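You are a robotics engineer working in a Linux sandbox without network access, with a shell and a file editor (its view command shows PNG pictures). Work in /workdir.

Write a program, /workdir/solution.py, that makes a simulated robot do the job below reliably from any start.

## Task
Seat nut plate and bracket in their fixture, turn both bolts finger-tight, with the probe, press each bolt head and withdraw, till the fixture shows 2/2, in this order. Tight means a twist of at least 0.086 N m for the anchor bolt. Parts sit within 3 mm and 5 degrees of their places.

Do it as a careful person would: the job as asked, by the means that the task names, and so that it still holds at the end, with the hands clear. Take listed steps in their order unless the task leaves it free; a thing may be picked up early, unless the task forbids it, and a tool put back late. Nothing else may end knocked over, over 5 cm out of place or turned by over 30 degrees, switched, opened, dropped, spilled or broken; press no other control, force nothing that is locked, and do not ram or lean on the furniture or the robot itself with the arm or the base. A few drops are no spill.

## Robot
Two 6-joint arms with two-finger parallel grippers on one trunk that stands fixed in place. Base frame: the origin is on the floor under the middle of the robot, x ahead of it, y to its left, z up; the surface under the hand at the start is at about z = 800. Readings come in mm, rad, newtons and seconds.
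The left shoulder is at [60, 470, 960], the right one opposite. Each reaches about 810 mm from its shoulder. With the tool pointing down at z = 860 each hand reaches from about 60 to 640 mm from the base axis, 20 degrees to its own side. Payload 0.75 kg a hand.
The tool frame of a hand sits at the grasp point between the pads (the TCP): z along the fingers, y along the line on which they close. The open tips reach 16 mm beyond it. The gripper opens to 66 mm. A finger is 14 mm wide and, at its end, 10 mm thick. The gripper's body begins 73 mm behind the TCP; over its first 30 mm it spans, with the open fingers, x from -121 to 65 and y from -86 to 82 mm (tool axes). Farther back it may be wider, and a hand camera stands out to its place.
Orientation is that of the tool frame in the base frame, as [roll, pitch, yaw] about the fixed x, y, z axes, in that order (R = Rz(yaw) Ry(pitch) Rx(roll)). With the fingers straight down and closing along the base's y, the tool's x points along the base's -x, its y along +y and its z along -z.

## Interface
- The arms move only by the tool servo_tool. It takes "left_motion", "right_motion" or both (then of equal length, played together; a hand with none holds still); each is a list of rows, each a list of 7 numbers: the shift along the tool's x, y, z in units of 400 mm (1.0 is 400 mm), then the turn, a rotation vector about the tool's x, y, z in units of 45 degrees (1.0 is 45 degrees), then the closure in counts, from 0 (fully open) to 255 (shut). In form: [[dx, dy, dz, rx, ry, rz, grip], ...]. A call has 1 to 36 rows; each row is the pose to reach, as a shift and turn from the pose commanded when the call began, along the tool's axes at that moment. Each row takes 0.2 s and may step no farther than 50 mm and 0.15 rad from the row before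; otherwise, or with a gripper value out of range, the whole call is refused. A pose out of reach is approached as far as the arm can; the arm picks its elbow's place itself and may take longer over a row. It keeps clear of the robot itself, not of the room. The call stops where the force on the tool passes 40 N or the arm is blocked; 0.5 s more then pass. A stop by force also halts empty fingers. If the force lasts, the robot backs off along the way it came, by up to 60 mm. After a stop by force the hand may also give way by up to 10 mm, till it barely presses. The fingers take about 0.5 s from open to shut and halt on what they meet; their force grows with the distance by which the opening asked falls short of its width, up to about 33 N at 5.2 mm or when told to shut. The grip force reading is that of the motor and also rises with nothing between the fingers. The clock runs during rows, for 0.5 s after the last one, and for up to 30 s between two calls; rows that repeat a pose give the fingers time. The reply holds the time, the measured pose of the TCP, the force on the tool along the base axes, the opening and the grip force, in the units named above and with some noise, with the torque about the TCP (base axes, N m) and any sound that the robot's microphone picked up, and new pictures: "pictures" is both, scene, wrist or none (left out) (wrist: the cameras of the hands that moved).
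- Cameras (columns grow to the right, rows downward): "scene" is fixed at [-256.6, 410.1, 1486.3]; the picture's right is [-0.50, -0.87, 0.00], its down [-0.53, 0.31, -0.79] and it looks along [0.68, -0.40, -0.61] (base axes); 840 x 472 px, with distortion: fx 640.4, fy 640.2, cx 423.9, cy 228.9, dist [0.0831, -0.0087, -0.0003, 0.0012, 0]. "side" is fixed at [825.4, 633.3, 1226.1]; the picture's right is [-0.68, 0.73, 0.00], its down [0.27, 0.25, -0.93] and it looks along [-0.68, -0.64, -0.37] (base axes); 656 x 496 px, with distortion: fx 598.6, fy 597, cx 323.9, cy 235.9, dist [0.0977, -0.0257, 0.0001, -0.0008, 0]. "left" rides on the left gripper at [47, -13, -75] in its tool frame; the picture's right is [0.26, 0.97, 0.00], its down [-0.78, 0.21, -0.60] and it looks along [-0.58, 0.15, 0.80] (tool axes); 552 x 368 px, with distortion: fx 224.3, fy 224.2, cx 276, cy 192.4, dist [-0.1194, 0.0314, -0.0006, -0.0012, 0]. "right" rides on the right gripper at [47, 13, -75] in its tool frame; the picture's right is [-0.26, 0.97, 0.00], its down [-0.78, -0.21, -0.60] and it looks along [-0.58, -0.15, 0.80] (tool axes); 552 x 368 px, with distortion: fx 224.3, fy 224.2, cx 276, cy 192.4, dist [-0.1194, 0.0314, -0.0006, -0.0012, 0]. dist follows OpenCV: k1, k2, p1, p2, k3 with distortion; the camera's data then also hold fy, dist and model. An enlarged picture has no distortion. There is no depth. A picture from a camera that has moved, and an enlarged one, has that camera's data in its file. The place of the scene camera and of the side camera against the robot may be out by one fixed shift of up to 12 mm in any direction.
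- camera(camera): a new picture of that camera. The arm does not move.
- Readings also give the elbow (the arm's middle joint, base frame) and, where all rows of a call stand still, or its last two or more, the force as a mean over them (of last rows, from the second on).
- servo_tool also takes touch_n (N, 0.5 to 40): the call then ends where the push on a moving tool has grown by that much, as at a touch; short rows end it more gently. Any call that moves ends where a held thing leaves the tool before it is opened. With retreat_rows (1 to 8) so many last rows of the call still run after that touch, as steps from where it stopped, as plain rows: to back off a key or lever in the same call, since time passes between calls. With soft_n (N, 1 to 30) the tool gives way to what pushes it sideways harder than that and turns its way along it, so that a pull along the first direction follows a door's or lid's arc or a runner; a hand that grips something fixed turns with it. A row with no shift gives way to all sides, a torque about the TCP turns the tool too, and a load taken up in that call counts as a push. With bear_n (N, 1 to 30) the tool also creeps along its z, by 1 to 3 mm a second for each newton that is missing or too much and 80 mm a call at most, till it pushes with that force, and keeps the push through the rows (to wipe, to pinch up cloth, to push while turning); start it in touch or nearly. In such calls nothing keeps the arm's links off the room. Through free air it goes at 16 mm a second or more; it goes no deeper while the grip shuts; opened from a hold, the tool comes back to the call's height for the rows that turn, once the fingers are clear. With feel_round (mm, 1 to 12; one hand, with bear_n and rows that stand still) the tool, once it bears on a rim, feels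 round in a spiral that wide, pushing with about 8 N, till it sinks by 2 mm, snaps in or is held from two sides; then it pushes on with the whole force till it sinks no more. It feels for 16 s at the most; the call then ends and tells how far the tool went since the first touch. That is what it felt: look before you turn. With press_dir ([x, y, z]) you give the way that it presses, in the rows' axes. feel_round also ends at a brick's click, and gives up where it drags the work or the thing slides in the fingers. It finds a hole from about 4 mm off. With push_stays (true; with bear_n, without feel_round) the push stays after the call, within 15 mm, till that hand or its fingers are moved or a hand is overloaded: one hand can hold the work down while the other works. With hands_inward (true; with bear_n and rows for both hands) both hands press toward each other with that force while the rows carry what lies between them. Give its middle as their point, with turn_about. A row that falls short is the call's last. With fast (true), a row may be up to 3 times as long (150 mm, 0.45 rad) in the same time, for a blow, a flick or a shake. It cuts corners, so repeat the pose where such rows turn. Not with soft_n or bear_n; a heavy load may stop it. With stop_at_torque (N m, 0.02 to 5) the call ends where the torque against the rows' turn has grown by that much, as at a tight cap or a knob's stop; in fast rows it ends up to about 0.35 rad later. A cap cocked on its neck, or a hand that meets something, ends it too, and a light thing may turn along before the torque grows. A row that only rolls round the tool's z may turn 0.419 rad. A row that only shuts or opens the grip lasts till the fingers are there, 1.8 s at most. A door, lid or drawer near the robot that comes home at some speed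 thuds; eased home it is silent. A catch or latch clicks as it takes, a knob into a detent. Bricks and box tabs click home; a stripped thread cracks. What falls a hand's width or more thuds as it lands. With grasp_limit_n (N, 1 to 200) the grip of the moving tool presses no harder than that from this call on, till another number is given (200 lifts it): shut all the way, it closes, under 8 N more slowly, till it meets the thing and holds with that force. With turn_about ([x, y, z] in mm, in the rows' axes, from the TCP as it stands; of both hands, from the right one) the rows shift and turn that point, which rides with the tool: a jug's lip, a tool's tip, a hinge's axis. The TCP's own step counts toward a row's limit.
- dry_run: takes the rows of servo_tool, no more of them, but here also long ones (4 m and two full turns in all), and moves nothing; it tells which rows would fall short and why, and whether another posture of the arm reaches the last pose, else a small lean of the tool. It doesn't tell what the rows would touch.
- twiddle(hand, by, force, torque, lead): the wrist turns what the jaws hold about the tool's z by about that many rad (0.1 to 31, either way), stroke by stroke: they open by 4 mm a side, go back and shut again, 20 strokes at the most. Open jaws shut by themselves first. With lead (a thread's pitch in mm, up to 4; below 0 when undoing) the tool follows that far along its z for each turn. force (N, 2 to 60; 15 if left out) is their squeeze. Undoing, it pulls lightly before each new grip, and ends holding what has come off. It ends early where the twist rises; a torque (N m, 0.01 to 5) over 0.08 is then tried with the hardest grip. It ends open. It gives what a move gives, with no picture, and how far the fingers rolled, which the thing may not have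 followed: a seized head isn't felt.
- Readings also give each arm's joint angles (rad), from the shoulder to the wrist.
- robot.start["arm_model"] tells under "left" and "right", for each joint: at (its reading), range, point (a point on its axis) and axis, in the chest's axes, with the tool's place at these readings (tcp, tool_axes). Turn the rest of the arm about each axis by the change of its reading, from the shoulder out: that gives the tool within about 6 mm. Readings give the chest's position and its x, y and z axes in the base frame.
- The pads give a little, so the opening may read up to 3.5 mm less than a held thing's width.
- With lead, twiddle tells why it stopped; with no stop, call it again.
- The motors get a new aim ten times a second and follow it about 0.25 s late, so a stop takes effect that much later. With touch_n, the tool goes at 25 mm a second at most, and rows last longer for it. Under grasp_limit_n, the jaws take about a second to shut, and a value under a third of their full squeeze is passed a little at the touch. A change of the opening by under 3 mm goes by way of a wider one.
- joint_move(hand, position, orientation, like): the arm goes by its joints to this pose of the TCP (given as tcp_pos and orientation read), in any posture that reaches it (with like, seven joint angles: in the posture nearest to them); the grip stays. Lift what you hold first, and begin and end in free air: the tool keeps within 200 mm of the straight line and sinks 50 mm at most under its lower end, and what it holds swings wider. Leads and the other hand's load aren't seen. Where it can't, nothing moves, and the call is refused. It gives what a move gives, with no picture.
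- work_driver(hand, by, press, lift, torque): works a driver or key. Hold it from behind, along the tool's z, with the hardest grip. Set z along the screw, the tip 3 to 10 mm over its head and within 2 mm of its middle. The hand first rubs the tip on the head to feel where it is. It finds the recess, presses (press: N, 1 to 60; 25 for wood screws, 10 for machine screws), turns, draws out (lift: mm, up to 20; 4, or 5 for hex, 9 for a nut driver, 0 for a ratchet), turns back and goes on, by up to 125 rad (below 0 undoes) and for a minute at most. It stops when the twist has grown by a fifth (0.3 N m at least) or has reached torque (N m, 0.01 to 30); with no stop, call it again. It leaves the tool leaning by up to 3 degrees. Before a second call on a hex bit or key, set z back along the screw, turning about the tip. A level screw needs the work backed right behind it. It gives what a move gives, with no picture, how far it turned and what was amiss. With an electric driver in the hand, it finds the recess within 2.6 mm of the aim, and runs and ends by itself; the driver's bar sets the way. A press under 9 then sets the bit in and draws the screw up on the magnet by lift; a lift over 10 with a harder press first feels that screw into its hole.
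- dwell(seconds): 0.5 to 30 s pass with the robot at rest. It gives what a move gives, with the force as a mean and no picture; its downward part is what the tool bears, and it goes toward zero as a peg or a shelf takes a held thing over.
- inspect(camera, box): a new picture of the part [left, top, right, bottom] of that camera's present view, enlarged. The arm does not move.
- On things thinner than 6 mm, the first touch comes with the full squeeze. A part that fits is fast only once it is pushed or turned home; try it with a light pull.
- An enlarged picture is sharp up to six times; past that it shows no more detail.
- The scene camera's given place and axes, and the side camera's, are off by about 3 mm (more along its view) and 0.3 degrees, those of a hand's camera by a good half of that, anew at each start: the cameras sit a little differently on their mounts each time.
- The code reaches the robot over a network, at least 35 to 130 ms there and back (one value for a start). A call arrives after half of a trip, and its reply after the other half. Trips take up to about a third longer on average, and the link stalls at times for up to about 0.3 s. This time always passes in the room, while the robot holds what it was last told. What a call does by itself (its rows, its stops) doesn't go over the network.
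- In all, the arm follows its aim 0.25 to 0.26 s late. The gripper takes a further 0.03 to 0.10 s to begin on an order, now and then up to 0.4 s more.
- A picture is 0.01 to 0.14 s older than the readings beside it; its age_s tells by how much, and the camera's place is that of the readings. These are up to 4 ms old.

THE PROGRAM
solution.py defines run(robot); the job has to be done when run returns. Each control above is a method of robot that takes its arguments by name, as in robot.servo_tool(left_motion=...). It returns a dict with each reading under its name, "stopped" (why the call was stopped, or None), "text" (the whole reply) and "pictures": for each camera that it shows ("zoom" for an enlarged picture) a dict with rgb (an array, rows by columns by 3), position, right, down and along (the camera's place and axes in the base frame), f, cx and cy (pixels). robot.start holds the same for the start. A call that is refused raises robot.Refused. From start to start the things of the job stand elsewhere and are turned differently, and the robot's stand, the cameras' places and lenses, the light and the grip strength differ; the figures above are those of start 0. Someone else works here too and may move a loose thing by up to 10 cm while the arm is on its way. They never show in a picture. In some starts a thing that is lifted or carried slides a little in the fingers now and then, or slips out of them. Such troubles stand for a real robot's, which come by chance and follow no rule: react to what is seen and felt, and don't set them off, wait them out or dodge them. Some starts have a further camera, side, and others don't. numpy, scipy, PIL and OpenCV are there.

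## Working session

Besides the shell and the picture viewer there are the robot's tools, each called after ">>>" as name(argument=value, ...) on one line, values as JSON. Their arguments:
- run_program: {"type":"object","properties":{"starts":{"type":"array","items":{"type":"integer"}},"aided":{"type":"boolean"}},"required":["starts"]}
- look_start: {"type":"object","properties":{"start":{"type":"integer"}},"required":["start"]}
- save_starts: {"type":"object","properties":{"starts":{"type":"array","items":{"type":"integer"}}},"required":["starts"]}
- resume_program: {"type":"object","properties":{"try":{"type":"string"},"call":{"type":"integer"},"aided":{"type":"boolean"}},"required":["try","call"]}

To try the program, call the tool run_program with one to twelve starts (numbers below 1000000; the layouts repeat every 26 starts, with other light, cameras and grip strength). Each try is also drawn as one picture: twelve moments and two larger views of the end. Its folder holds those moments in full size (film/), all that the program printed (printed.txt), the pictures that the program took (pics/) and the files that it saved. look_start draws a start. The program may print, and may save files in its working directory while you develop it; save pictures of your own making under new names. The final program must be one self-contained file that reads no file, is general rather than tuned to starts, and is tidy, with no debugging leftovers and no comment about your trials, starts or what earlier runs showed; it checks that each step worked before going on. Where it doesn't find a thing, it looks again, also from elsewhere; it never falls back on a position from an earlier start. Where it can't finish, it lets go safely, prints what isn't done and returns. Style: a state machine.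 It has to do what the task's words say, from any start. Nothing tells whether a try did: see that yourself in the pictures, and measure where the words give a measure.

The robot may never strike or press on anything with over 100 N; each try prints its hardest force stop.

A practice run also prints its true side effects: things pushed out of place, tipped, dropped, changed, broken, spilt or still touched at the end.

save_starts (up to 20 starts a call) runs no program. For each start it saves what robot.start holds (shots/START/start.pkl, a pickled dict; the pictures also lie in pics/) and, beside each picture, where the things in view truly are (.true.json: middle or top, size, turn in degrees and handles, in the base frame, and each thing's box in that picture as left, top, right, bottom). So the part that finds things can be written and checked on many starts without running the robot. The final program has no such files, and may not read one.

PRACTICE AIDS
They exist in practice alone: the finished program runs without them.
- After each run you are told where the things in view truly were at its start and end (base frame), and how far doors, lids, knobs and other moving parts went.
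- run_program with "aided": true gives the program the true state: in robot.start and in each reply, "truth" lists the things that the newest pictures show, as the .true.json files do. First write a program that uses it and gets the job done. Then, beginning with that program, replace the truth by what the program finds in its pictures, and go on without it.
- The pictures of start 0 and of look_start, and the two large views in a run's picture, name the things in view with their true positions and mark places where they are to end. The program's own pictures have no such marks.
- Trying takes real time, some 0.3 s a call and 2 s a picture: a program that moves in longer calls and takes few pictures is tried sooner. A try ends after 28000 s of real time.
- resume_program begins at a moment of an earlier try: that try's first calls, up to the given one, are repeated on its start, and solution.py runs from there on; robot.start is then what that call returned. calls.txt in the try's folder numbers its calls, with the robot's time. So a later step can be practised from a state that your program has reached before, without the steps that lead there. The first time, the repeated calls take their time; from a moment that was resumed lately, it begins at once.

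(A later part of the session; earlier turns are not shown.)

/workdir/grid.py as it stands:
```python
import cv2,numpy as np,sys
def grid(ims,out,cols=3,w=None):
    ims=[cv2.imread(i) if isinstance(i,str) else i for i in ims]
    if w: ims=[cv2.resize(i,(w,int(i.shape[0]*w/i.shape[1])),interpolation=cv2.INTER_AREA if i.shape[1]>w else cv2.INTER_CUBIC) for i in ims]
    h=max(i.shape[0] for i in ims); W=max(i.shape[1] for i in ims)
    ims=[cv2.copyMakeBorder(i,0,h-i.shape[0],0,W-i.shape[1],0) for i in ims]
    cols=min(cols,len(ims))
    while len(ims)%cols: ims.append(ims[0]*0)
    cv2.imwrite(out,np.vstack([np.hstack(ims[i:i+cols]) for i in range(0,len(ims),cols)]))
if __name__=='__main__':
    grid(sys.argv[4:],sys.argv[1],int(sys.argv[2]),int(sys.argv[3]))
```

```bash
cd /workdir; for s in 59 78; do echo "=== $s"; grep -v " fit \| gap \|settle\|stroke\|SWING\|STAND\| TEXT " runs/042_start$s/log.txt | grep -A42 "FORCED" | cut -c1-170; done; ls runs/042_start78 | grep -i "exam\|plate" | tr '\n' ' '
```

```text
=== 59
FORCED DROP nut plate [338.35 -37.64 865.54]
    95 TRUTHNEW nut plate [366.0, -40.0, 819.0] -109.0 180
SETBACK forced drop
STATE seat_plate 97 34 min
    104 EXAM nut plate 1 here [0.55, 0.31, 0.31, 0.31] both -0.21 
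    107 EXAM nut plate 2 here [0.94, 0.94, 0.94, 0.94] both 0.88 [368.9 -45.3 818.1] tilt 1.7
LOCATED nut plate [368.8 -45.3 818.3] tilt 1.2 TRUE ([366.0, -40.0, 819.0], -109.0, 180) 6 calls 91s
SITS nut plate 48.618460972246446 [ 26.46  20.31  -0.66   1.78   0.48 160.59]
LEG nut plate right cost 29.5 interim w 23.8 at [ 0. 37. 21.] lean 32/33 207.1s
    120 TRUTHNEW nut plate [366.0, -42.0, 896.0] -110.0 179
   ENDFOR nut plate [   1. -260.    0.] hold [ 0.4 37.3 20.7] tilt 0.7
    122 TRUTHNEW nut plate [367.0, -220.0, 909.0] -160.0 170
    123 TRUTHNEW nut plate [362.0, -316.0, 835.0] -179.0 180
    125 TRUTHNEW nut plate [362.0, -317.0, 819.0] -179.0 180
    128 TRUTHNEW nut plate [362.0, -320.0, 813.0] -180.0 180
    130 TRUTHNEW nut plate [362.0, -319.0, 807.0] -179.0 180
    135 EXAM nut plate 1 here [0.89, 0.88, 0.88, 0.87] both -0.21 
    137 EXAM nut plate 2 here [0.91, 0.91, 0.91, 0.91] both 0.89 [ 358.5 -324.2  805.5] tilt 1.1
LOCATED nut plate [ 358.3 -324.2  806.8] tilt 0.2 TRUE ([362.0, -319.0, 807.0], -179.0, 180) 4 calls 31s
LEG nut plate right cost 0.1  w 23.8 at [ 0. -0. 20.] lean 0/0 0.2s
   ENDFOR nut plate [-18.   0.  12.] hold [ 1.  -0.1 19.3] tilt 1.0
    153 TRUTHNEW nut plate [353.0, -187.0, 891.0] -133.0 179
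    154 TRUTHNEW nut plate [344.0, -62.0, 843.0] -90.0 177
    157 TRUTHNEW nut plate [337.0, -60.0, 836.0] -91.0 179
    160 TRUTHNEW nut plate [338.0, -61.0, 830.0] -90.0 178
    165 TRUTHNEW nut plate [340.0, -59.0, 820.0] -90.0 179
STATE seat_plate 170 44 min
    173 EXAM nut plate 1 here [0.83, 0.83, 0.83, 0.83] both -0.21 
    176 EXAM nut plate 2 here [0.86, 0.86, 0.86, 0.86] both -0.21 
    179 EXAM nut plate 3 here [0.84, 0.84, 0.83, 0.83] both 0.84 [342.1 -65.8 817.4] tilt 4.0
LOCATED nut plate [342.  -65.2 816.9] tilt 4.2 TRUE ([339.0, -60.0, 819.0], -90.0, 180) 9 calls 72s
SITS nut plate 1.386526461930495 [  -0.99    0.66   -1.89   -6.01    2.84 -179.61]
STATE seat_bracket 179 45 min
SITS bracket 260.4837967803717 [ 80.01 235.79 -25.75   0.02  -0.17  10.53]
LEG bracket left cost 9.7  w 3 at [30.  5. 43.] lean 24/24 54.6s
    190 TRUTHNEW anchor bracket [423.0, 177.0, 829.0] -80.0 1
   ENDFOR bracket [-11.  -0.  39.] hold [30.3  4.2 42.2] tilt 1.3
    192 TRUTHNEW anchor bracket [351.0, -46.0, 932.0] -90.0 1
    193 TRUTHNEW anchor bracket [348.0, -62.0, 881.0] -90.0 1
    196 TRUTHNEW anchor bracket [346.0, -60.0, 867.0] -90.0 1
    200 TRUTHNEW anchor bracket [347.0, -61.0, 859.0] -90.0 1
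    203 TRUTHNEW anchor bracket [347.0, -60.0, 853.0] -90.0 1
    206 TRUTHNEW anchor bracket [351.0, -59.0, 847.0] -90.0 14
=== 78
FORCED DROP nut plate [335.4  209.12 914.49]
    142 TRUTHNEW nut plate [340.0, 279.0, 819.0] 84.0 89
SETBACK forced drop
STATE seat_plate 144 48 min
    151 EXAM nut plate 1 here [0.1, 0.1, 0.09, 0.09] both -0.21 
    154 EXAM nut plate 2 here [np.float64(0.1), np.float64(0.09), 0.09, np.float64(0.08)] both 0.10 [322.9 215.6 810. ] tilt 13.3
   SCAN nut plate [([333, 284, 809], 0.87, 0.92), ([333, 283, 810], 0.86, 0.92), ([333, 283, 810], 0.85, 0.92), ([332, 283, 810], 0.85, 0.91), ([285, 151, 816], 0.34, 0.9
    158 EXAM nut plate 1 here [0.92, 0.91, 0.91, 0.9] both -0.21 
    160 EXAM nut plate 2 here [0.79, 0.77, 0.77, 0.75] both 0.75 [330.5 281.5 816.8] tilt 91.1
LOCATED nut plate [330.7 281.3 816.9] tilt 90.6 TRUE ([340.0, 279.0, 819.0], 84.0, 89) 12 calls 86s
SITS nut plate 144.26365894664343 [   7.08  139.04    5.05  126.36  -13.14 -125.88]
LEG NONE 0.0s
    167 TRUTHNEW nut plate [345.0, 271.0, 824.0] 126.0 90
    170 EXAM nut plate 1 here [0.1, 0.1, 0.1, 0.1] both -0.21 
    172 EXAM nut plate 2 here [0.14, 0.12, 0.11, 0.1] both 0.09 [321.7 299.8 830.1] tilt 110.7
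   SCAN nut plate [([334, 273, 815], 0.87, 1.0), ([334, 273, 815], 0.87, 1.0), ([335, 273, 815], 0.87, 1.0), ([334, 273, 815], 0.87, 1.0), ([334, 273, 815], 0.86, 1.0)]
    176 EXAM nut plate 1 here [0.91, 0.91, 0.91, 0.91] both -0.21 
    178 EXAM nut plate 2 here [0.88, 0.88, 0.88, 0.88] both 0.82 [335.1 273.8 817.6] tilt 95.9
LOCATED nut plate [335.3 273.9 817.6] tilt 95.7 TRUE ([345.0, 272.0, 819.0], 126.0, 96) 10 calls 73s
LEG NONE 0.0s
    188 EXAM nut plate 1 here [0.17, 0.1, 0.1, 0.09] both -0.21 
    190 EXAM nut plate 2 here [0.13, 0.13, 0.13, 0.12] both 0.13 [327.8 278.9 812.8] tilt 116.7
   SCAN nut plate [([329, 279, 815], 0.9, 0.94), ([329, 279, 815], 0.9, 0.94), ([329, 279, 815], 0.9, 0.94), ([329, 279, 815], 0.9, 0.94), ([329, 279, 815], 0.9, 0.94)]
    194 EXAM nut plate 1 here [0.92, 0.91, 0.9, 0.9] both -0.21 
    196 EXAM nut plate 2 here [0.84, 0.84, 0.84, 0.84] both 0.83 [330.9 279.1 815.2] tilt 93.3
LOCATED nut plate [331.  279.2 815.3] tilt 93.0 TRUE ([341.0, 279.0, 819.0], 95.0, 91) 10 calls 76s
LEG NONE 0.0s
    204 TRUTHNEW nut plate [339.0, 271.0, 819.0] 58.0 85
    206 EXAM nut plate 1 here [0.11, 0.09, 0.09, 0.09] both -0.21 
    208 EXAM nut plate 2 here [0.16, 0.16, 0.16, 0.16] both 0.11 [337.5 300.1 836.1] tilt 66.2
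   SCAN nut plate [([327, 270, 818], 0.91, 0.92), ([327, 270, 818], 0.91, 0.92), ([327, 270, 818], 0.91, 0.92), ([327, 270, 818], 0.91, 0.92), ([326, 271, 818], 0.72, 0.9
    212 EXAM nut plate 1 here [0.94, 0.93, 0.93, 0.92] both -0.21 
    214 EXAM nut plate 2 here [0.75, 0.74, 0.74, 0.74] both 0.76 [328.2 270.7 819.5] tilt 95.7
LOCATED nut plate [328.4 270.5 819.3] tilt 95.6 TRUE ([339.0, 271.0, 819.0], 58.0, 85) 10 calls 58s
LEG NONE 0.0s
    221 TRUTHNEW nut plate [348.0, 273.0, 814.0] 57.0 171
    224 EXAM nut plate 1 here [0.65, 0.65, 0.64, 0.63] both -0.21 
    226 EXAM nut plate 2 here [0.54, 0.49, 0.25, 0.24] both 0.55 [335.  271.2 823. ] tilt 109.9
    228 EXAM nut plate 3 here [0.7, 0.7, 0.69, 0.68] both 0.55 [335.  271.2 823. ] tilt 109.9
LOCATED nut plate [335.7 270.7 823.9] tilt 102.3 TRUE ([348.0, 273.0, 814.0], 57.0, 171) 6 calls 43s
LEG NONE 0.0s
    238 EXAM nut plate 1 here [0.68, 0.67, 0.67, 0.66] both -0.21 
    240 EXAM nut plate 2 here [0.59, 0.58, 0.3, 0.29] both 0.36 [337.4 270.6 828.8] tilt 87.6
f038_exam.jpg f041_exam.jpg f044_exam.jpg f046_exam.jpg f048_exam.jpg f050_exam.jpg f052_exam.jpg f055_exam.jpg f057_exam.jpg f059_exam.jpg f061_exam.jpg f061_plate.jpg f064_exam.jpg f066_exam.jpg f068_exam.jpg f072_exam.jpg f075_exam.jpg f078_exam.jpg f081_exam.jpg f084_exam.jpg f087_exam.jpg f091_exam.jpg f095_exam.jpg f110_exam.jpg f113_exam.jpg f116_exam.jpg f119_exam.jpg f121_exam.jpg f123_exam.jpg f125_exam.jpg f128_plate.jpg f130_plate.jpg f135_plate.jpg f139_plate.jpg f151_exam.jpg f154_exam.jpg f158_exam.jpg f160_exam.jpg f160_plate.jpg f163_plate.jpg f170_exam.jpg f172_exam.jpg f176_exam.jpg f178_exam.jpg f178_plate.jpg f181_plate.jpg f188_exam.jpg f190_exam.jpg f194_exam.jpg f196_exam.jpg f196_plate.jpg f199_plate.jpg f206_exam.jpg f208_exam.jpg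 f212_exam.jpg f214_exam.jpg f214_plate.jpg f217_plate.jpg f224_exam.jpg f226_exam.jpg f228_exam.jpg f228_plate.jpg f231_plate.jpg f238_exam.jpg f240_exam.jpg f242_exam.jpg f244_exam.jpg f244_plate.jpg f247_plate.jpg f254_exam.jpg f256_exam.jpg f260_exam.jpg f262_exam.jpg f262_plate.jpg f265_plate.jpg f267_plate.jpg f271_plate.jpg f274_plate.jpg f277_plate.jpg f280_plate.jpg f289_plate.jpg f294_exam.jpg f297_exam.jpg f300_exam.jpg f300_plate.jpg f329_exam.jpg f331_exam.jpg f367_exam.jpg f370_exam.jpg f374_exam.jpg f403_exam.jpg f405_exam.jpg 
```

```bash
cd /workdir; grep -v " fit \| gap \|settle\|stroke\|SWING\|STAND" runs/042_start75/log.txt | grep -B12 -A30 -m1 "force on" | cut -c1-260
```

```text
    264 TRUTHNEW anchor bolt [340.0, 120.0, 828.0] -20.0 2
    276 servo_tool TEXT ['stopped in row 11 (left hand): the torque grew by the amount asked; the commanded pose is now the measured one']
STOP the left arm stopped in row 11 (left hand): the torque grew by the amount asked; the commanded pose is now the measured one
    283 servo_tool TEXT ['stopped in row 3 (left hand): the torque grew by the amount asked; the commanded pose is now the measured one']
STOP the left arm stopped in row 3 (left hand): the torque grew by the amount asked; the commanded pose is now the measured one
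HOLE first bolt [ 0.77  0.55 13.96] 0.46459473365955845 ([340.0, 120.0, 827.0], -135.0, 0)
STATE start_bolt 294 47 min
HOLE second bolt [ 164.4  -165.76   -0.44] 0.1427165186655896 ([504.0, -106.0, 813.0], -56.0, 0)
LEG probe left cost 18.3 interim w 34 at [ -4.   7. 116.] lean 56/56 19.8s
    317 TRUTHNEW probe [439.0, -176.0, 899.0] -107.0 1
   ENDFOR probe [  2. 260.   0.] hold [ -4.2   7.5 114.7] tilt 2.6
    319 TRUTHNEW probe [433.0, -159.0, 924.0] -105.0 8
    319 servo_tool TEXT ['stopped in row 10 (left hand): the force on the tool passed its limit at 40 N (the readings are from after the stop); the commanded pose is now the measured one']
SETBACK the left arm stopped in row 10 (left hand): the force on the tool passed its limit at 40 N (the readings are from after the stop); the commanded pose is now the measured one
STATE start_bolt 319 49 min
    321 TRUTHNEW probe [432.0, -159.0, 941.0] -105.0 9
HOLE second bolt [ 164.37 -165.8    -0.37] 0.15000879730250608 ([504.0, -106.0, 813.0], -56.0, 0)
   ENDFOR probe [  2. 260.   0.] hold [ -4.2   7.5 114.7] tilt 11.2
    324 TRUTHNEW probe [424.0, -149.0, 905.0] -105.0 12
    324 servo_tool TEXT ['stopped in row 4 (left hand): the force on the tool passed its limit at 40 N (the readings are from after the stop); the commanded pose is now the measured one']
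SETBACK the left arm stopped in row 4 (left hand): the force on the tool passed its limit at 40 N (the readings are from after the stop); the commanded pose is now the measured one
STATE start_bolt 324 49 min
    326 TRUTHNEW probe [424.0, -149.0, 913.0] -105.0 13
    328 TRUTHNEW probe [415.0, -141.0, 899.0] -109.0 9
    328 servo_tool TEXT ['stopped in row 9 (left hand): the force on the tool passed its limit at 40 N (the readings are from after the stop); the commanded pose is now the measured one']
SETBACK the left arm stopped in row 9 (left hand): the force on the tool passed its limit at 40 N (the readings are from after the stop); the commanded pose is now the measured one
STATE start_bolt 328 49 min
    330 TRUTHNEW probe [413.0, -141.0, 908.0] -109.0 10
    332 TRUTHNEW probe [400.0, -130.0, 899.0] -111.0 9
    332 servo_tool TEXT ['stopped in row 10 (left hand): the force on the tool passed its limit at 40 N (the readings are from after the stop); the commanded pose is now the measured one']
SETBACK the left arm stopped in row 10 (left hand): the force on the tool passed its limit at 40 N (the readings are from after the stop); the commanded pose is now the measured one
STATE start_bolt 332 49 min
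    334 TRUTHNEW probe [399.0, -129.0, 907.0] -111.0 10
    336 TRUTHNEW probe [394.0, -123.0, 899.0] -112.0 9
HOLE second bolt [ 164.37 -165.8    -0.37] 0.15000879730250608 ([504.0, -106.0, 813.0], -56.0, 0)
   ENDFOR probe [  2. 260.   0.] hold [ -4.2   7.5 114.7] tilt 27.3
    338 TRUTHNEW probe [364.0, -4.0, 918.0] -92.0 2
    338 servo_tool TEXT ['stopped in row 20 (left hand): the force on the tool passed its limit at 40 N (the readings are from after the stop); the commanded pose is now the measured one']
SETBACK the left arm stopped in row 20 (left hand): the force on the tool passed its limit at 40 N (the readings are from after the stop); the commanded pose is now the measured one
STATE start_bolt 338 50 min
    340 TRUTHNEW probe [368.0, -4.0, 938.0] -92.0 1
    341 TRUTHNEW probe [367.0, -3.0, 931.0] -92.0 1
HOLE second bolt [ 164.37 -165.8    -0.37] 0.15000879730250608 ([504.0, -106.0, 813.0], -56.0, 0)
```

```bash
cd /workdir; ls runs/042_start59/*.jpg | sed -n 1,45p | xargs -n1 basename | tr '\n' ' '; python grid.py v/flip.png 4 480 runs/042_start59/f107_exam.jpg runs/042_start59/f135_exam.jpg runs/042_start59/f137_exam.jpg runs/042_start59/f176_exam.jpg runs/042_start78/f110_exam.jpg runs/042_start78/f113_exam.jpg runs/042_start78/f158_exam.jpg runs/042_start78/f160_exam.jpg runs/042_start78/f176_exam.jpg runs/042_start78/f178_exam.jpg runs/042_start78/f224_exam.jpg runs/042_start78/f128_plate.jpg
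```

```text
f006_fix.jpg f008_fix.jpg f010_fix.jpg f014_fix.jpg f016_fix.jpg f018_fix.jpg f037_fix.jpg f038_exam.jpg f040_exam.jpg f040_probe.jpg f042_exam.jpg f044_exam.jpg f044_holder.jpg f046_exam.jpg f048_exam.jpg f050_block.jpg f050_exam.jpg f053_exam.jpg f055_bracket.jpg f055_exam.jpg f057_exam.jpg f059_exam.jpg f059_plate.jpg f062_exam.jpg f064_exam.jpg f066_bolt.jpg f066_exam.jpg f068_exam.jpg f070_exam.jpg f072_bolt.jpg f072_exam.jpg f076_plate.jpg f078_plate.jpg f088_plate.jpg f093_plate.jpg f103_fix.jpg f104_exam.jpg f106_fix.jpg f107_exam.jpg f107_plate.jpg f111_plate.jpg f113_plate.jpg f116_plate.jpg f121_plate.jpg f124_plate.jpg 
```

View /workdir/v/flip.png

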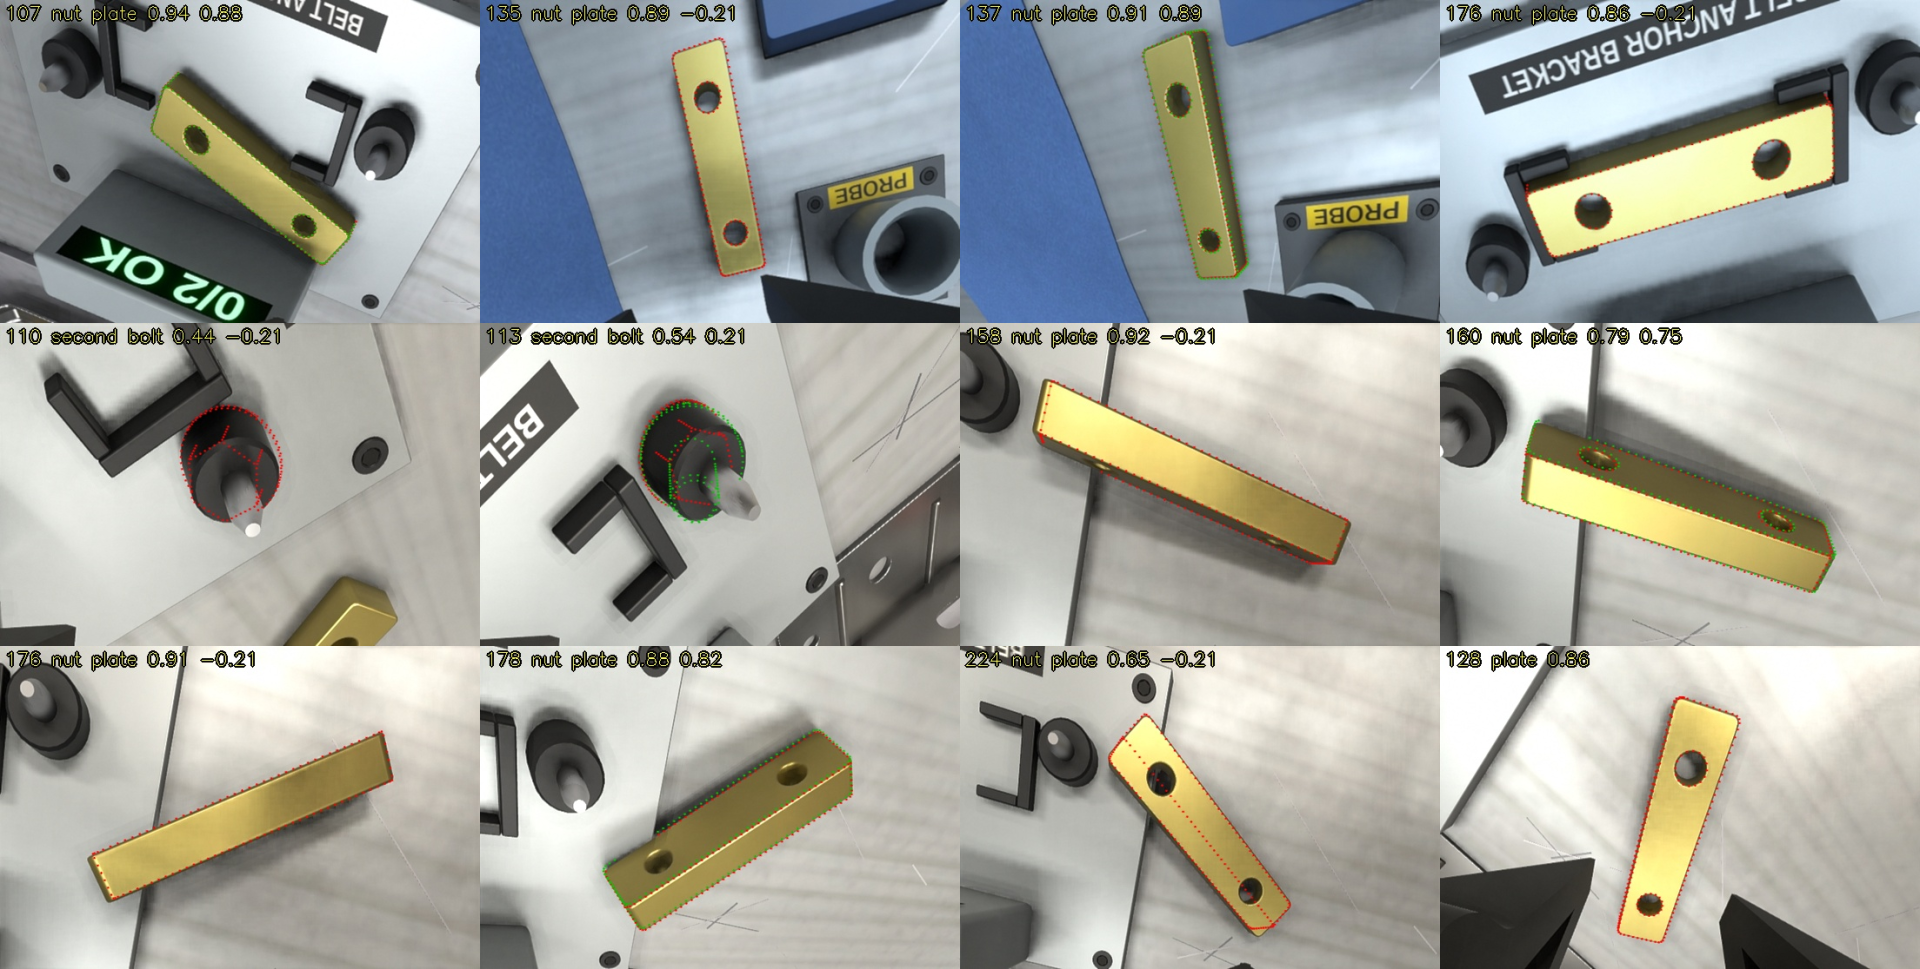

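```bash
cd /workdir; ls runs/042_start59/pics | sed -n '1,400p' | tr '\n' ' ' | cut -c1-1800; grep -n "inspect" runs/042_start59/calls.txt | sed -n '28,60p' | cut -c1-100
```

```text
000_left.json 000_left.png 000_right.json 000_right.png 000_scene.json 000_scene.png 000_side.json 000_side.png 003_zoom.json 003_zoom.png 004_zoom.json 004_zoom.png 007_zoom.json 007_zoom.png 010_zoom.json 010_zoom.png 012_zoom.json 012_zoom.png 016_zoom.json 016_zoom.png 017_zoom.json 017_zoom.png 020_zoom.json 020_zoom.png 022_zoom.json 022_zoom.png 026_zoom.json 026_zoom.png 029_zoom.json 029_zoom.png 033_zoom.json 033_zoom.png 037_zoom.json 037_zoom.png 040_zoom.json 040_zoom.png 041_zoom.json 041_zoom.png 042_zoom.json 042_zoom.png 043_zoom.json 043_zoom.png 044_zoom.json 044_zoom.png 047_zoom.json 047_zoom.png 048_zoom.json 048_zoom.png 051_zoom.json 051_zoom.png 054_zoom.json 054_zoom.png 056_zoom.json 056_zoom.png 059_zoom.json 059_zoom.png 061_zoom.json 061_zoom.png 063_zoom.json 063_zoom.png 067_zoom.json 067_zoom.png 070_zoom.json 070_zoom.png 073_zoom.json 073_zoom.png 075_zoom.json 075_zoom.png 079_zoom.json 079_zoom.png 081_zoom.json 081_zoom.png 084_zoom.json 084_zoom.png 087_zoom.json 087_zoom.png 089_zoom.json 089_zoom.png 092_zoom.json 092_zoom.png 097_zoom.json 097_zoom.png 099_zoom.json 099_zoom.png 109_zoom.json 109_zoom.png 115_zoom.json 115_zoom.png 126_zoom.json 126_zoom.png 127_zoom.json 127_zoom.png 129_zoom.json 129_zoom.png 130_zoom.json 130_zoom.png 135_zoom.json 135_zoom.png 137_zoom.json 137_zoom.png 140_zoom.json 140_zoom.png 145_zoom.json 145_zoom.png 149_zoom.json 149_zoom.png 151_zoom.json 151_zoom.png 156_zoom.json 156_zoom.png 160_zoom.json 160_zoom.png 163_zoom.json 163_zoom.png 166_zoom.json 166_zoom.png 168_zoom.json 168_zoom.png 172_zoom.json 172_zoom.png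 178_zoom.json 178_zoom.png 182_zoom.json 182_zoom.png 183_zoom.json 183_zoom.png 185_zoom.json 185_zoom.png 186_zoom.json 186_zoom.png 195_zoom.json 195_zoom.png 196_zoom.json 
55:55 196.7 s inspect
57:57 219.2 s inspect
59:59 225.1 s inspect
62:62 261.6 s inspect
64:64 270.2 s inspect
66:66 280.2 s inspect
68:68 312.3 s inspect
70:70 322.0 s inspect
72:72 333.2 s inspect
76:76 358.7 s inspect
78:78 361.0 s inspect
88:88 371.5 s inspect
93:93 377.0 s inspect
103:103 396.0 s inspect
104:104 397.4 s inspect
106:106 402.9 s inspect
107:107 404.0 s inspect
111:111 443.7 s inspect
113:113 446.1 s inspect
116:116 449.2 s inspect
121:121 457.6 s inspect
124:124 469.5 s inspect
126:126 472.4 s inspect
131:131 479.8 s inspect
135:135 489.0 s inspect
137:137 494.1 s inspect
140:140 502.9 s inspect
142:142 505.3 s inspect
146:146 509.4 s inspect
152:152 515.7 s inspect
155:155 528.8 s inspect
156:156 530.0 s inspect
158:158 533.2 s inspect
```

```bash
cd /workdir; python - <<'E'
import cv2,numpy as np
ims=[]
for n in ('057_exam','059_exam','088_plate','093_plate','135_exam','137_exam','146_plate','152_plate'):
    im=cv2.imread(f'runs/042_start59/f{n}.jpg')
    if im is None: print(n); continue
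    ims.append(cv2.resize(im,None,fx=0.9,fy=0.9))
print([i.shape for i in ims])
h=max(i.shape[0] for i in ims); w=max(i.shape[1] for i in ims)
ims=[cv2.copyMakeBorder(i,0,h-i.shape[0],0,w-i.shape[1],0) for i in ims]
cv2.imwrite('v/flip2.png',np.vstack([np.hstack(ims[:4]),np.hstack(ims[4:8])]))
E
```

```text
[(335, 497, 3), (335, 497, 3), (335, 497, 3), (335, 497, 3), (335, 497, 3), (335, 497, 3), (335, 497, 3), (335, 497, 3)]
```

View /workdir/v/flip2.png

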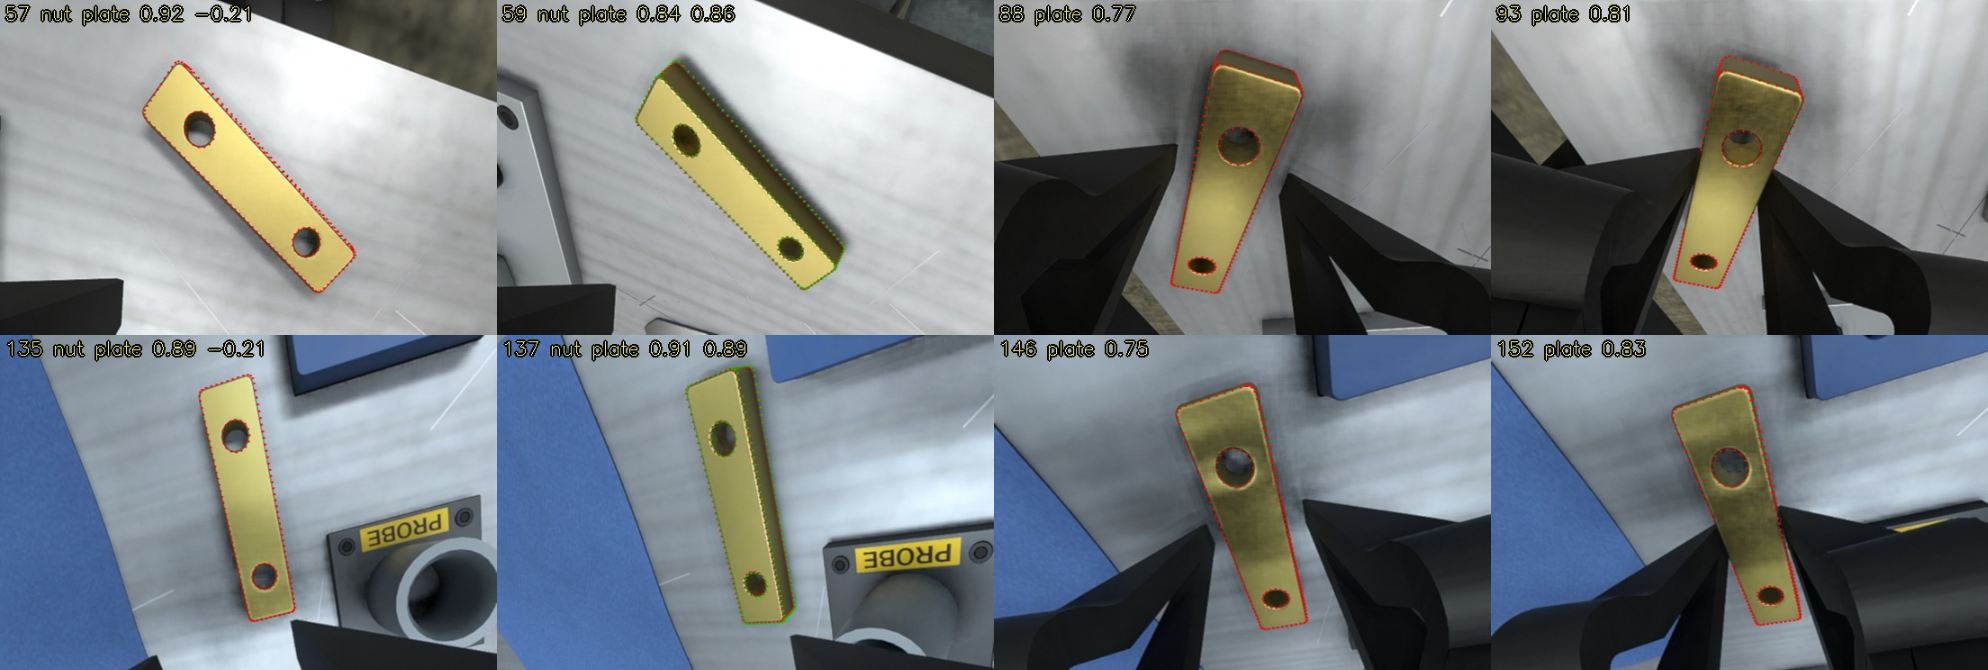

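```bash
cd /workdir; sed -n '312,345p' runs/042_start75/calls.txt | cut -c1-120 | head -5; grep -A8 -m1 "LEG probe left cost 18" runs/042_start75/log.txt | cut -c1-200; grep -n "settle" runs/042_start75/log.txt | awk '$2>295 && $2<330' | cut -c1-220; grep -A22 "368.0, -4.0, 938" runs/042_start75/log.txt | grep -v " gap" | cut -c1-200; ls runs/042_start75/*.pkl; ls runs/042_start75/film | tr '\n' ' '
```

```text
312 791.2 s servo_tool
313 792.2 s servo_tool
314 793.4 s servo_tool
315 794.6 s servo_tool
316 795.7 s servo_tool
LEG probe left cost 18.3 interim w 34 at [ -4.   7. 116.] lean 56/56 19.8s
    295 gap asked 50.0 got 50.2
    297 fit probe sup 0.72 seen 0.94 [-0.34  1.17  0.41  0.67  0.22  0.79] sd [2.7  2.64 1.68 0.37 0.38 2.77]
    299 fit probe sup 0.73 seen 0.90 [-0.66  0.83  0.53  0.48  0.3   1.19] sd [0.69 0.93 0.81 0.3  0.29 2.66]
    301 settle 2 [ 2.79 -5.98  0.15 -0.21  0.35  0.07] -> [-0.66 -0.46  0.02  0.11  0.6  -0.01] z 927.2 F [-13.7  24.7   0.1]
    307 settle 5 [ 0.03 -0.32  0.96  0.01  0.1   0.03] -> [ 0.27 -0.36  0.78 -0.5  -0.12  0.1 ] z 915.3 F [ 3.6 -5.9  3.2]
    308 fit probe sup 0.71 seen 0.86 [-0.93  0.76  0.39  0.27  0.18  1.35] sd [0.61 0.78 0.82 0.29 0.27 2.51]
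    315 settle 7 [ 0.72 -0.18  1.92 -0.48 -0.06  0.16] -> [-0.24  0.06  0.02 -0.54 -0.1  -0.37] z 916.1 F [ 5.9 -8.6  4.3]
    316 gap asked 0.0 got 33.3 200
283:    301 settle 2 [ 2.79 -5.98  0.15 -0.21  0.35  0.07] -> [-0.66 -0.46  0.02  0.11  0.6  -0.01] z 927.2 F [-13.7  24.7   0.1]
284:    307 settle 5 [ 0.03 -0.32  0.96  0.01  0.1   0.03] -> [ 0.27 -0.36  0.78 -0.5  -0.12  0.1 ] z 915.3 F [ 3.6 -5.9  3.2]
286:    315 settle 7 [ 0.72 -0.18  1.92 -0.48 -0.06  0.16] -> [-0.24  0.06  0.02 -0.54 -0.1  -0.37] z 916.1 F [ 5.9 -8.6  4.3]
    340 TRUTHNEW probe [368.0, -4.0, 938.0] -92.0 1
    341 TRUTHNEW probe [367.0, -3.0, 931.0] -92.0 1
HOLE second bolt [ 164.37 -165.8    -0.37] 0.15000879730250608 ([504.0, -106.0, 813.0], -56.0, 0)
   ENDFOR probe [  2. 260.   0.] hold [ -4.2   7.5 114.7] tilt 41.1
    343 TRUTHNEW probe [356.0, 12.0, 921.0] -91.0 5
    343 servo_tool TEXT ['stopped in row 7 (left hand): the force on the tool passed its limit at 40 N (the readings are from after the stop); the commanded pose is now the measured one']
SETBACK the left arm stopped in row 7 (left hand): the force on the tool passed its limit at 40 N (the readings are from after the stop); the commanded pose is now the measured one
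STATE start_bolt 343 50 min
    345 TRUTHNEW probe [357.0, 15.0, 938.0] -91.0 5
HOLE second bolt [ 164.37 -165.8    -0.37] 0.15000879730250608 ([504.0, -106.0, 813.0], -56.0, 0)
   ENDFOR probe [  2. 260.   0.] hold [ -4.2   7.5 114.7] tilt 42.7
    348 TRUTHNEW probe [363.0, 249.0, 910.0] -38.0 28
    349 TRUTHNEW probe [372.0, 367.0, 915.0] -23.0 42
    350 fit probe sup 0.22 seen 0.85 [-1.64  0.08  0.76  1.24  0.15  0.02] sd [1. 1. 1. 1. 1. 1.]
   SWING probe 0.22 -> 0.22 x-47646.58 [-2.22 -3.16  5.28 -1.72  1.43  0.  ]
    350 fit probe sup 0.20 seen 0.86 [-0.57 -0.34  0.71  1.12 -0.36  0.41] sd [0.74 1.29 1.23 2.66 1.77 3.11]
    351 fit probe sup 0.22 seen 0.85 [-1.48  0.18  0.73  1.31  0.09  0.02] sd [1. 1. 1. 1. 1. 1.]
   SWING probe 0.22 -> 0.22 x-44977.72 [ 0.54  1.54  5.01  0.01  0.45 -0.13]
    351 fit probe sup 0.20 seen 0.86 [-0.66 -0.29  0.69  1.18 -0.31  0.55] sd [0.97 1.66 1.72 3.75 2.48 3.27]
SETBACK the probe does not show between the fingers
runs/042_start75/leg069.pkl
runs/042_start75/leg119.pkl
runs/042_start75/leg171.pkl
runs/042_start75/leg294.pkl
runs/042_start75/leg377.pkl
runs/042_start75/leg536.pkl
00_0s.png 01_31s.png 02_58s.png 03_181s.png 04_289s.png 05_381s.png 06_458s.png 07_569s.png 08_701s.png 09_865s.png 10_1074s.png 11_1312s.png 
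```

```bash
cd /workdir; grep "OVER\|STOOD\|^LEG\|STATE start" runs/042_start76/log.txt | cut -c1-200; grep "OVER\|STOOD" runs/042_start60/log.txt runs/042_start75/log.txt | cut -c1-220;  grep -h "SITS bracket" runs/03[5-7]*/log.txt runs/042*/log.txt | awk '$3>3 && $3<40' | cut -c1-120
```

```text
LEG nut plate left cost 1.1  w 23.8 at [-0.  2. 20.] lean 8/8 3.6s
LEG bracket left cost 8.7  w 3 at [30.  3. 40.] lean 16/16 85.1s
LEG bracket left cost 11.3  w 3 at [29. 16. 41.] lean 24/20 73.1s
STATE start_bolt 175 41 min
LEG first bolt right cost 5.2  w 16 at [-2.  4. 37.] lean 32/32 4.7s
   OVER [0 0] [-0.46 -0.21  7.1  -0.11  0.3  -0.8 ] ([443.0, 73.0, 843.0], -152.0, 1)
   STOOD [ 3.08  3.7   6.72  1.41 -0.5  -1.52] 6.714542665248587 1.7620941334967022 ([444.0, 75.0, 842.0], -152.0, 4)
   OVER [1.8 0. ] [ 2.05 -0.44  7.18  1.19 -1.3  -1.83] ([444.0, 72.0, 843.0], -153.0, 2)
   STOOD [ 4.14  3.18  6.75  3.19 -2.16 -2.28] 6.713230926072242 4.1282089994344515 ([445.0, 74.0, 842.0], -153.0, 1)
   OVER [-1.5  1.1] [-1.8   1.09  6.42  0.84 -0.19 -1.12] ([441.0, 74.0, 842.0], -152.0, 2)
   STOOD [ 2.06  4.92  6.95  1.92 -0.79 -2.12] 6.939242751355778 2.3874134266167966 ([443.0, 76.0, 842.0], -153.0, 5)
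   OVER [ 0.6 -1.7] [ 0.19 -1.37  6.9   0.78 -0.73 -3.21] ([442.0, 71.0, 843.0], -154.0, 5)
   STOOD [ 1.25  1.33  1.74  2.16 -1.45 -4.23] 1.7250147111572005 2.898549108300931 ([441.0, 72.0, 837.0], -155.0, 8)
STATE start_bolt 249 46 min
STATE start_bolt 335 51 min
LEG second bolt right cost 2.4  w 16 at [-1.  1. 36.] lean 12/15 1.2s
   OVER [0 0] [ 0.71  0.69  7.58  0.25 -0.27  0.66] ([444.0, 13.0, 842.0], -1.0, 1)
   STOOD [ 2.09  2.32  8.12  0.68 -0.5   0.3 ] 8.12174362330245 0.8156313351997542 ([444.0, 13.0, 842.0], 0.0, 1)
   OVER [1.8 0. ] [ 2.13  0.41  7.33  1.25 -1.5  -0.84] ([445.0, 13.0, 842.0], -1.0, 1)
   STOOD [ 4.    2.67  7.74  2.37 -2.46 -1.19] 7.7186667983894495 3.28869046911125 ([445.0, 14.0, 842.0], -1.0, 1)
   OVER [-1.5  1.1] [-1.25  1.32  7.35  0.64 -0.38 -0.65] ([442.0, 13.0, 842.0], -1.0, 1)
   STOOD [ 1.55  4.57  7.66  1.21 -1.06 -0.75] 7.650996991312809 1.5335300587192315 ([443.0, 15.0, 842.0], 0.0, 3)
   OVER [ 0.6 -1.7] [ 0.24 -2.12  6.61  0.7  -0.37 -1.73] ([443.0, 10.0, 842.0], -1.0, 3)
   STOOD [ 1.85  1.88  6.57  1.48 -0.91 -2.63] 6.562065460193594 1.7222651542089273 ([443.0, 12.0, 841.0], -1.0, 5)
   OVER [0.6 1.7] [ 0.4   1.89  7.38  1.76 -1.84 -3.08] ([443.0, 13.0, 842.0], -1.0, 4)
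   STOOD [ 3.35  5.22  7.84  2.72 -2.36 -3.54] 7.8167676854823185 3.533777362072856 ([444.0, 15.0, 842.0], -1.0, 3)
   OVER [-1.5 -1.1] [-1.47 -1.5   4.78 -0.11 -0.23 -3.73] ([441.0, 10.0, 840.0], -1.0, 5)
   STOOD [-1.05 -0.43  1.2   0.75 -0.45 -4.74] 1.1992357209356896 0.894081667399796 ([441.0, 11.0, 836.0], -1.0, 0)
STATE start_bolt 460 58 min
LEG probe left cost 1.9  w 34 at [ -4.   2. 149.] lean 24/24 1.0s
LEG probe left cost 14.1 interim w 34 at [ -7.   0. 148.] lean 40/40 18.1s
LEG probe right cost 1.5  w 34 at [ -1.  -2. 150.] lean 16/16 0.4s
runs/042_start60/log.txt:   OVER [0 0] [ 0.41 -0.17  5.09 -0.38 -0.32  0.03] ([340.0, 169.0, 843.0], -135.0, 0)
runs/042_start60/log.txt:   STOOD [ 0.42  0.35 -1.47 -0.85 -0.51  0.23] -1.4748869182424187 0.9848686365269758 ([339.0, 169.0, 836.0], -135.0, 0)
runs/042_start60/log.txt:   OVER [0 0] [ 0.27  0.2   6.35  0.3  -0.33 -0.01] ([344.0, 112.0, 842.0], 149.0, 2)
runs/042_start60/log.txt:   STOOD [ 2.17  2.63  6.25  1.53  0.31 -0.1 ] 6.242449880138906 1.812562253796544 ([344.0, 113.0, 842.0], 149.0, 7)
runs/042_start60/log.txt:   OVER [1.8 0. ] [ 1.93  0.13  6.67  1.63 -1.03  0.41] ([344.0, 110.0, 842.0], 149.0, 5)
runs/042_start60/log.txt:   STOOD [ 3.87  2.61  6.34  2.9  -1.39  0.86] 6.3201696456163745 3.3158831615785 ([345.0, 112.0, 842.0], 150.0, 7)
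runs/042_start60/log.txt:   OVER [-1.5  1.1] [-1.64  0.7   4.28  1.34 -0.2   1.33] ([341.0, 111.0, 840.0], 150.0, 8)
runs/042_start60/log.txt:   STOOD [-0.93  1.24 -0.83  3.03 -1.25  2.23] -0.8501911853189767 3.3872578197751255 ([340.0, 111.0, 836.0], 164.0, 0)
runs/042_start75/log.txt:   OVER [0 0] [ 0.33  0.27  5.59 -0.3  -0.32 -1.61] ([340.0, 120.0, 840.0], -105.0, 0)
runs/042_start75/log.txt:   STOOD [-0.56 -0.79  0.37 -1.01 -1.42 -0.65] 0.3620762859991373 1.896255055094797 ([339.0, 119.0, 836.0], -105.0, 0)
runs/042_start75/log.txt:   OVER [0 0] [ 1.14  0.06  6.43 -0.12 -0.57  0.83] ([344.0, 61.0, 842.0], 0.0, 0)
runs/042_start75/log.txt:   STOOD [ 2.72  2.48  6.96  1.19 -1.32  0.97] 6.958328259433642 1.5616382043996064 ([344.0, 64.0, 842.0], 0.0, 0)
runs/042_start75/log.txt:   OVER [1.8 0. ] [ 3.22 -0.16  6.69  1.97 -1.99  1.12] ([345.0, 61.0, 842.0], 0.0, 1)
runs/042_start75/log.txt:   STOOD [ 4.54  1.23  6.81  3.46 -2.69  1.21] 6.775090229835541 4.156662939832676 ([345.0, 62.0, 842.0], 0.0, 2)
runs/042_start75/log.txt:   OVER [-1.5  1.1] [-1.17  0.76  5.31  0.45 -0.29  1.4 ] ([341.0, 62.0, 840.0], 0.0, 2)
runs/042_start75/log.txt:   STOOD [-0.67 -0.03  0.6   1.24 -0.62  0.97] 0.5997056065668858 1.1807084005940023 ([340.0, 61.0, 836.0], 0.0, 1)
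SITS bracket 11.468130415414674 [ 0.85  0.78  2.67 -1.58 12.33 -0.39]
SITS bracket 15.119509389995972 [ 0.29  0.33  3.66 -2.41 15.87 -0.35]
SITS bracket 12.802049994919253 [-0.34  0.66  2.93 -1.19 14.74 -0.32]
SITS bracket 12.8494538516505 [-0.24 -0.15  3.14 -0.78 15.75  0.35]
SITS bracket 10.249289488242825 [ 0.19  0.2   1.94 -1.43 12.17 -0.23]
SITS bracket 11.734232318990824 [-0.24 -0.22  2.75 -1.08 14.12  0.33]
SITS bracket 6.014530408458797 [-0.06  0.98  1.76 -0.82  5.71 -0.13]
SITS bracket 11.135846193810146 [ 0.02  0.41  2.48 -1.46 12.4  -0.18]
SITS bracket 3.574104622676569 [-0.35 -0.16  1.45  0.13  3.44  0.39]
SITS bracket 10.942183853275003 [-0.06  0.39  2.41 -1.41 12.28 -0.15]
SITS bracket 11.64077378454404 [-0.25  0.19  2.88 -1.14 13.46  0.06]
```

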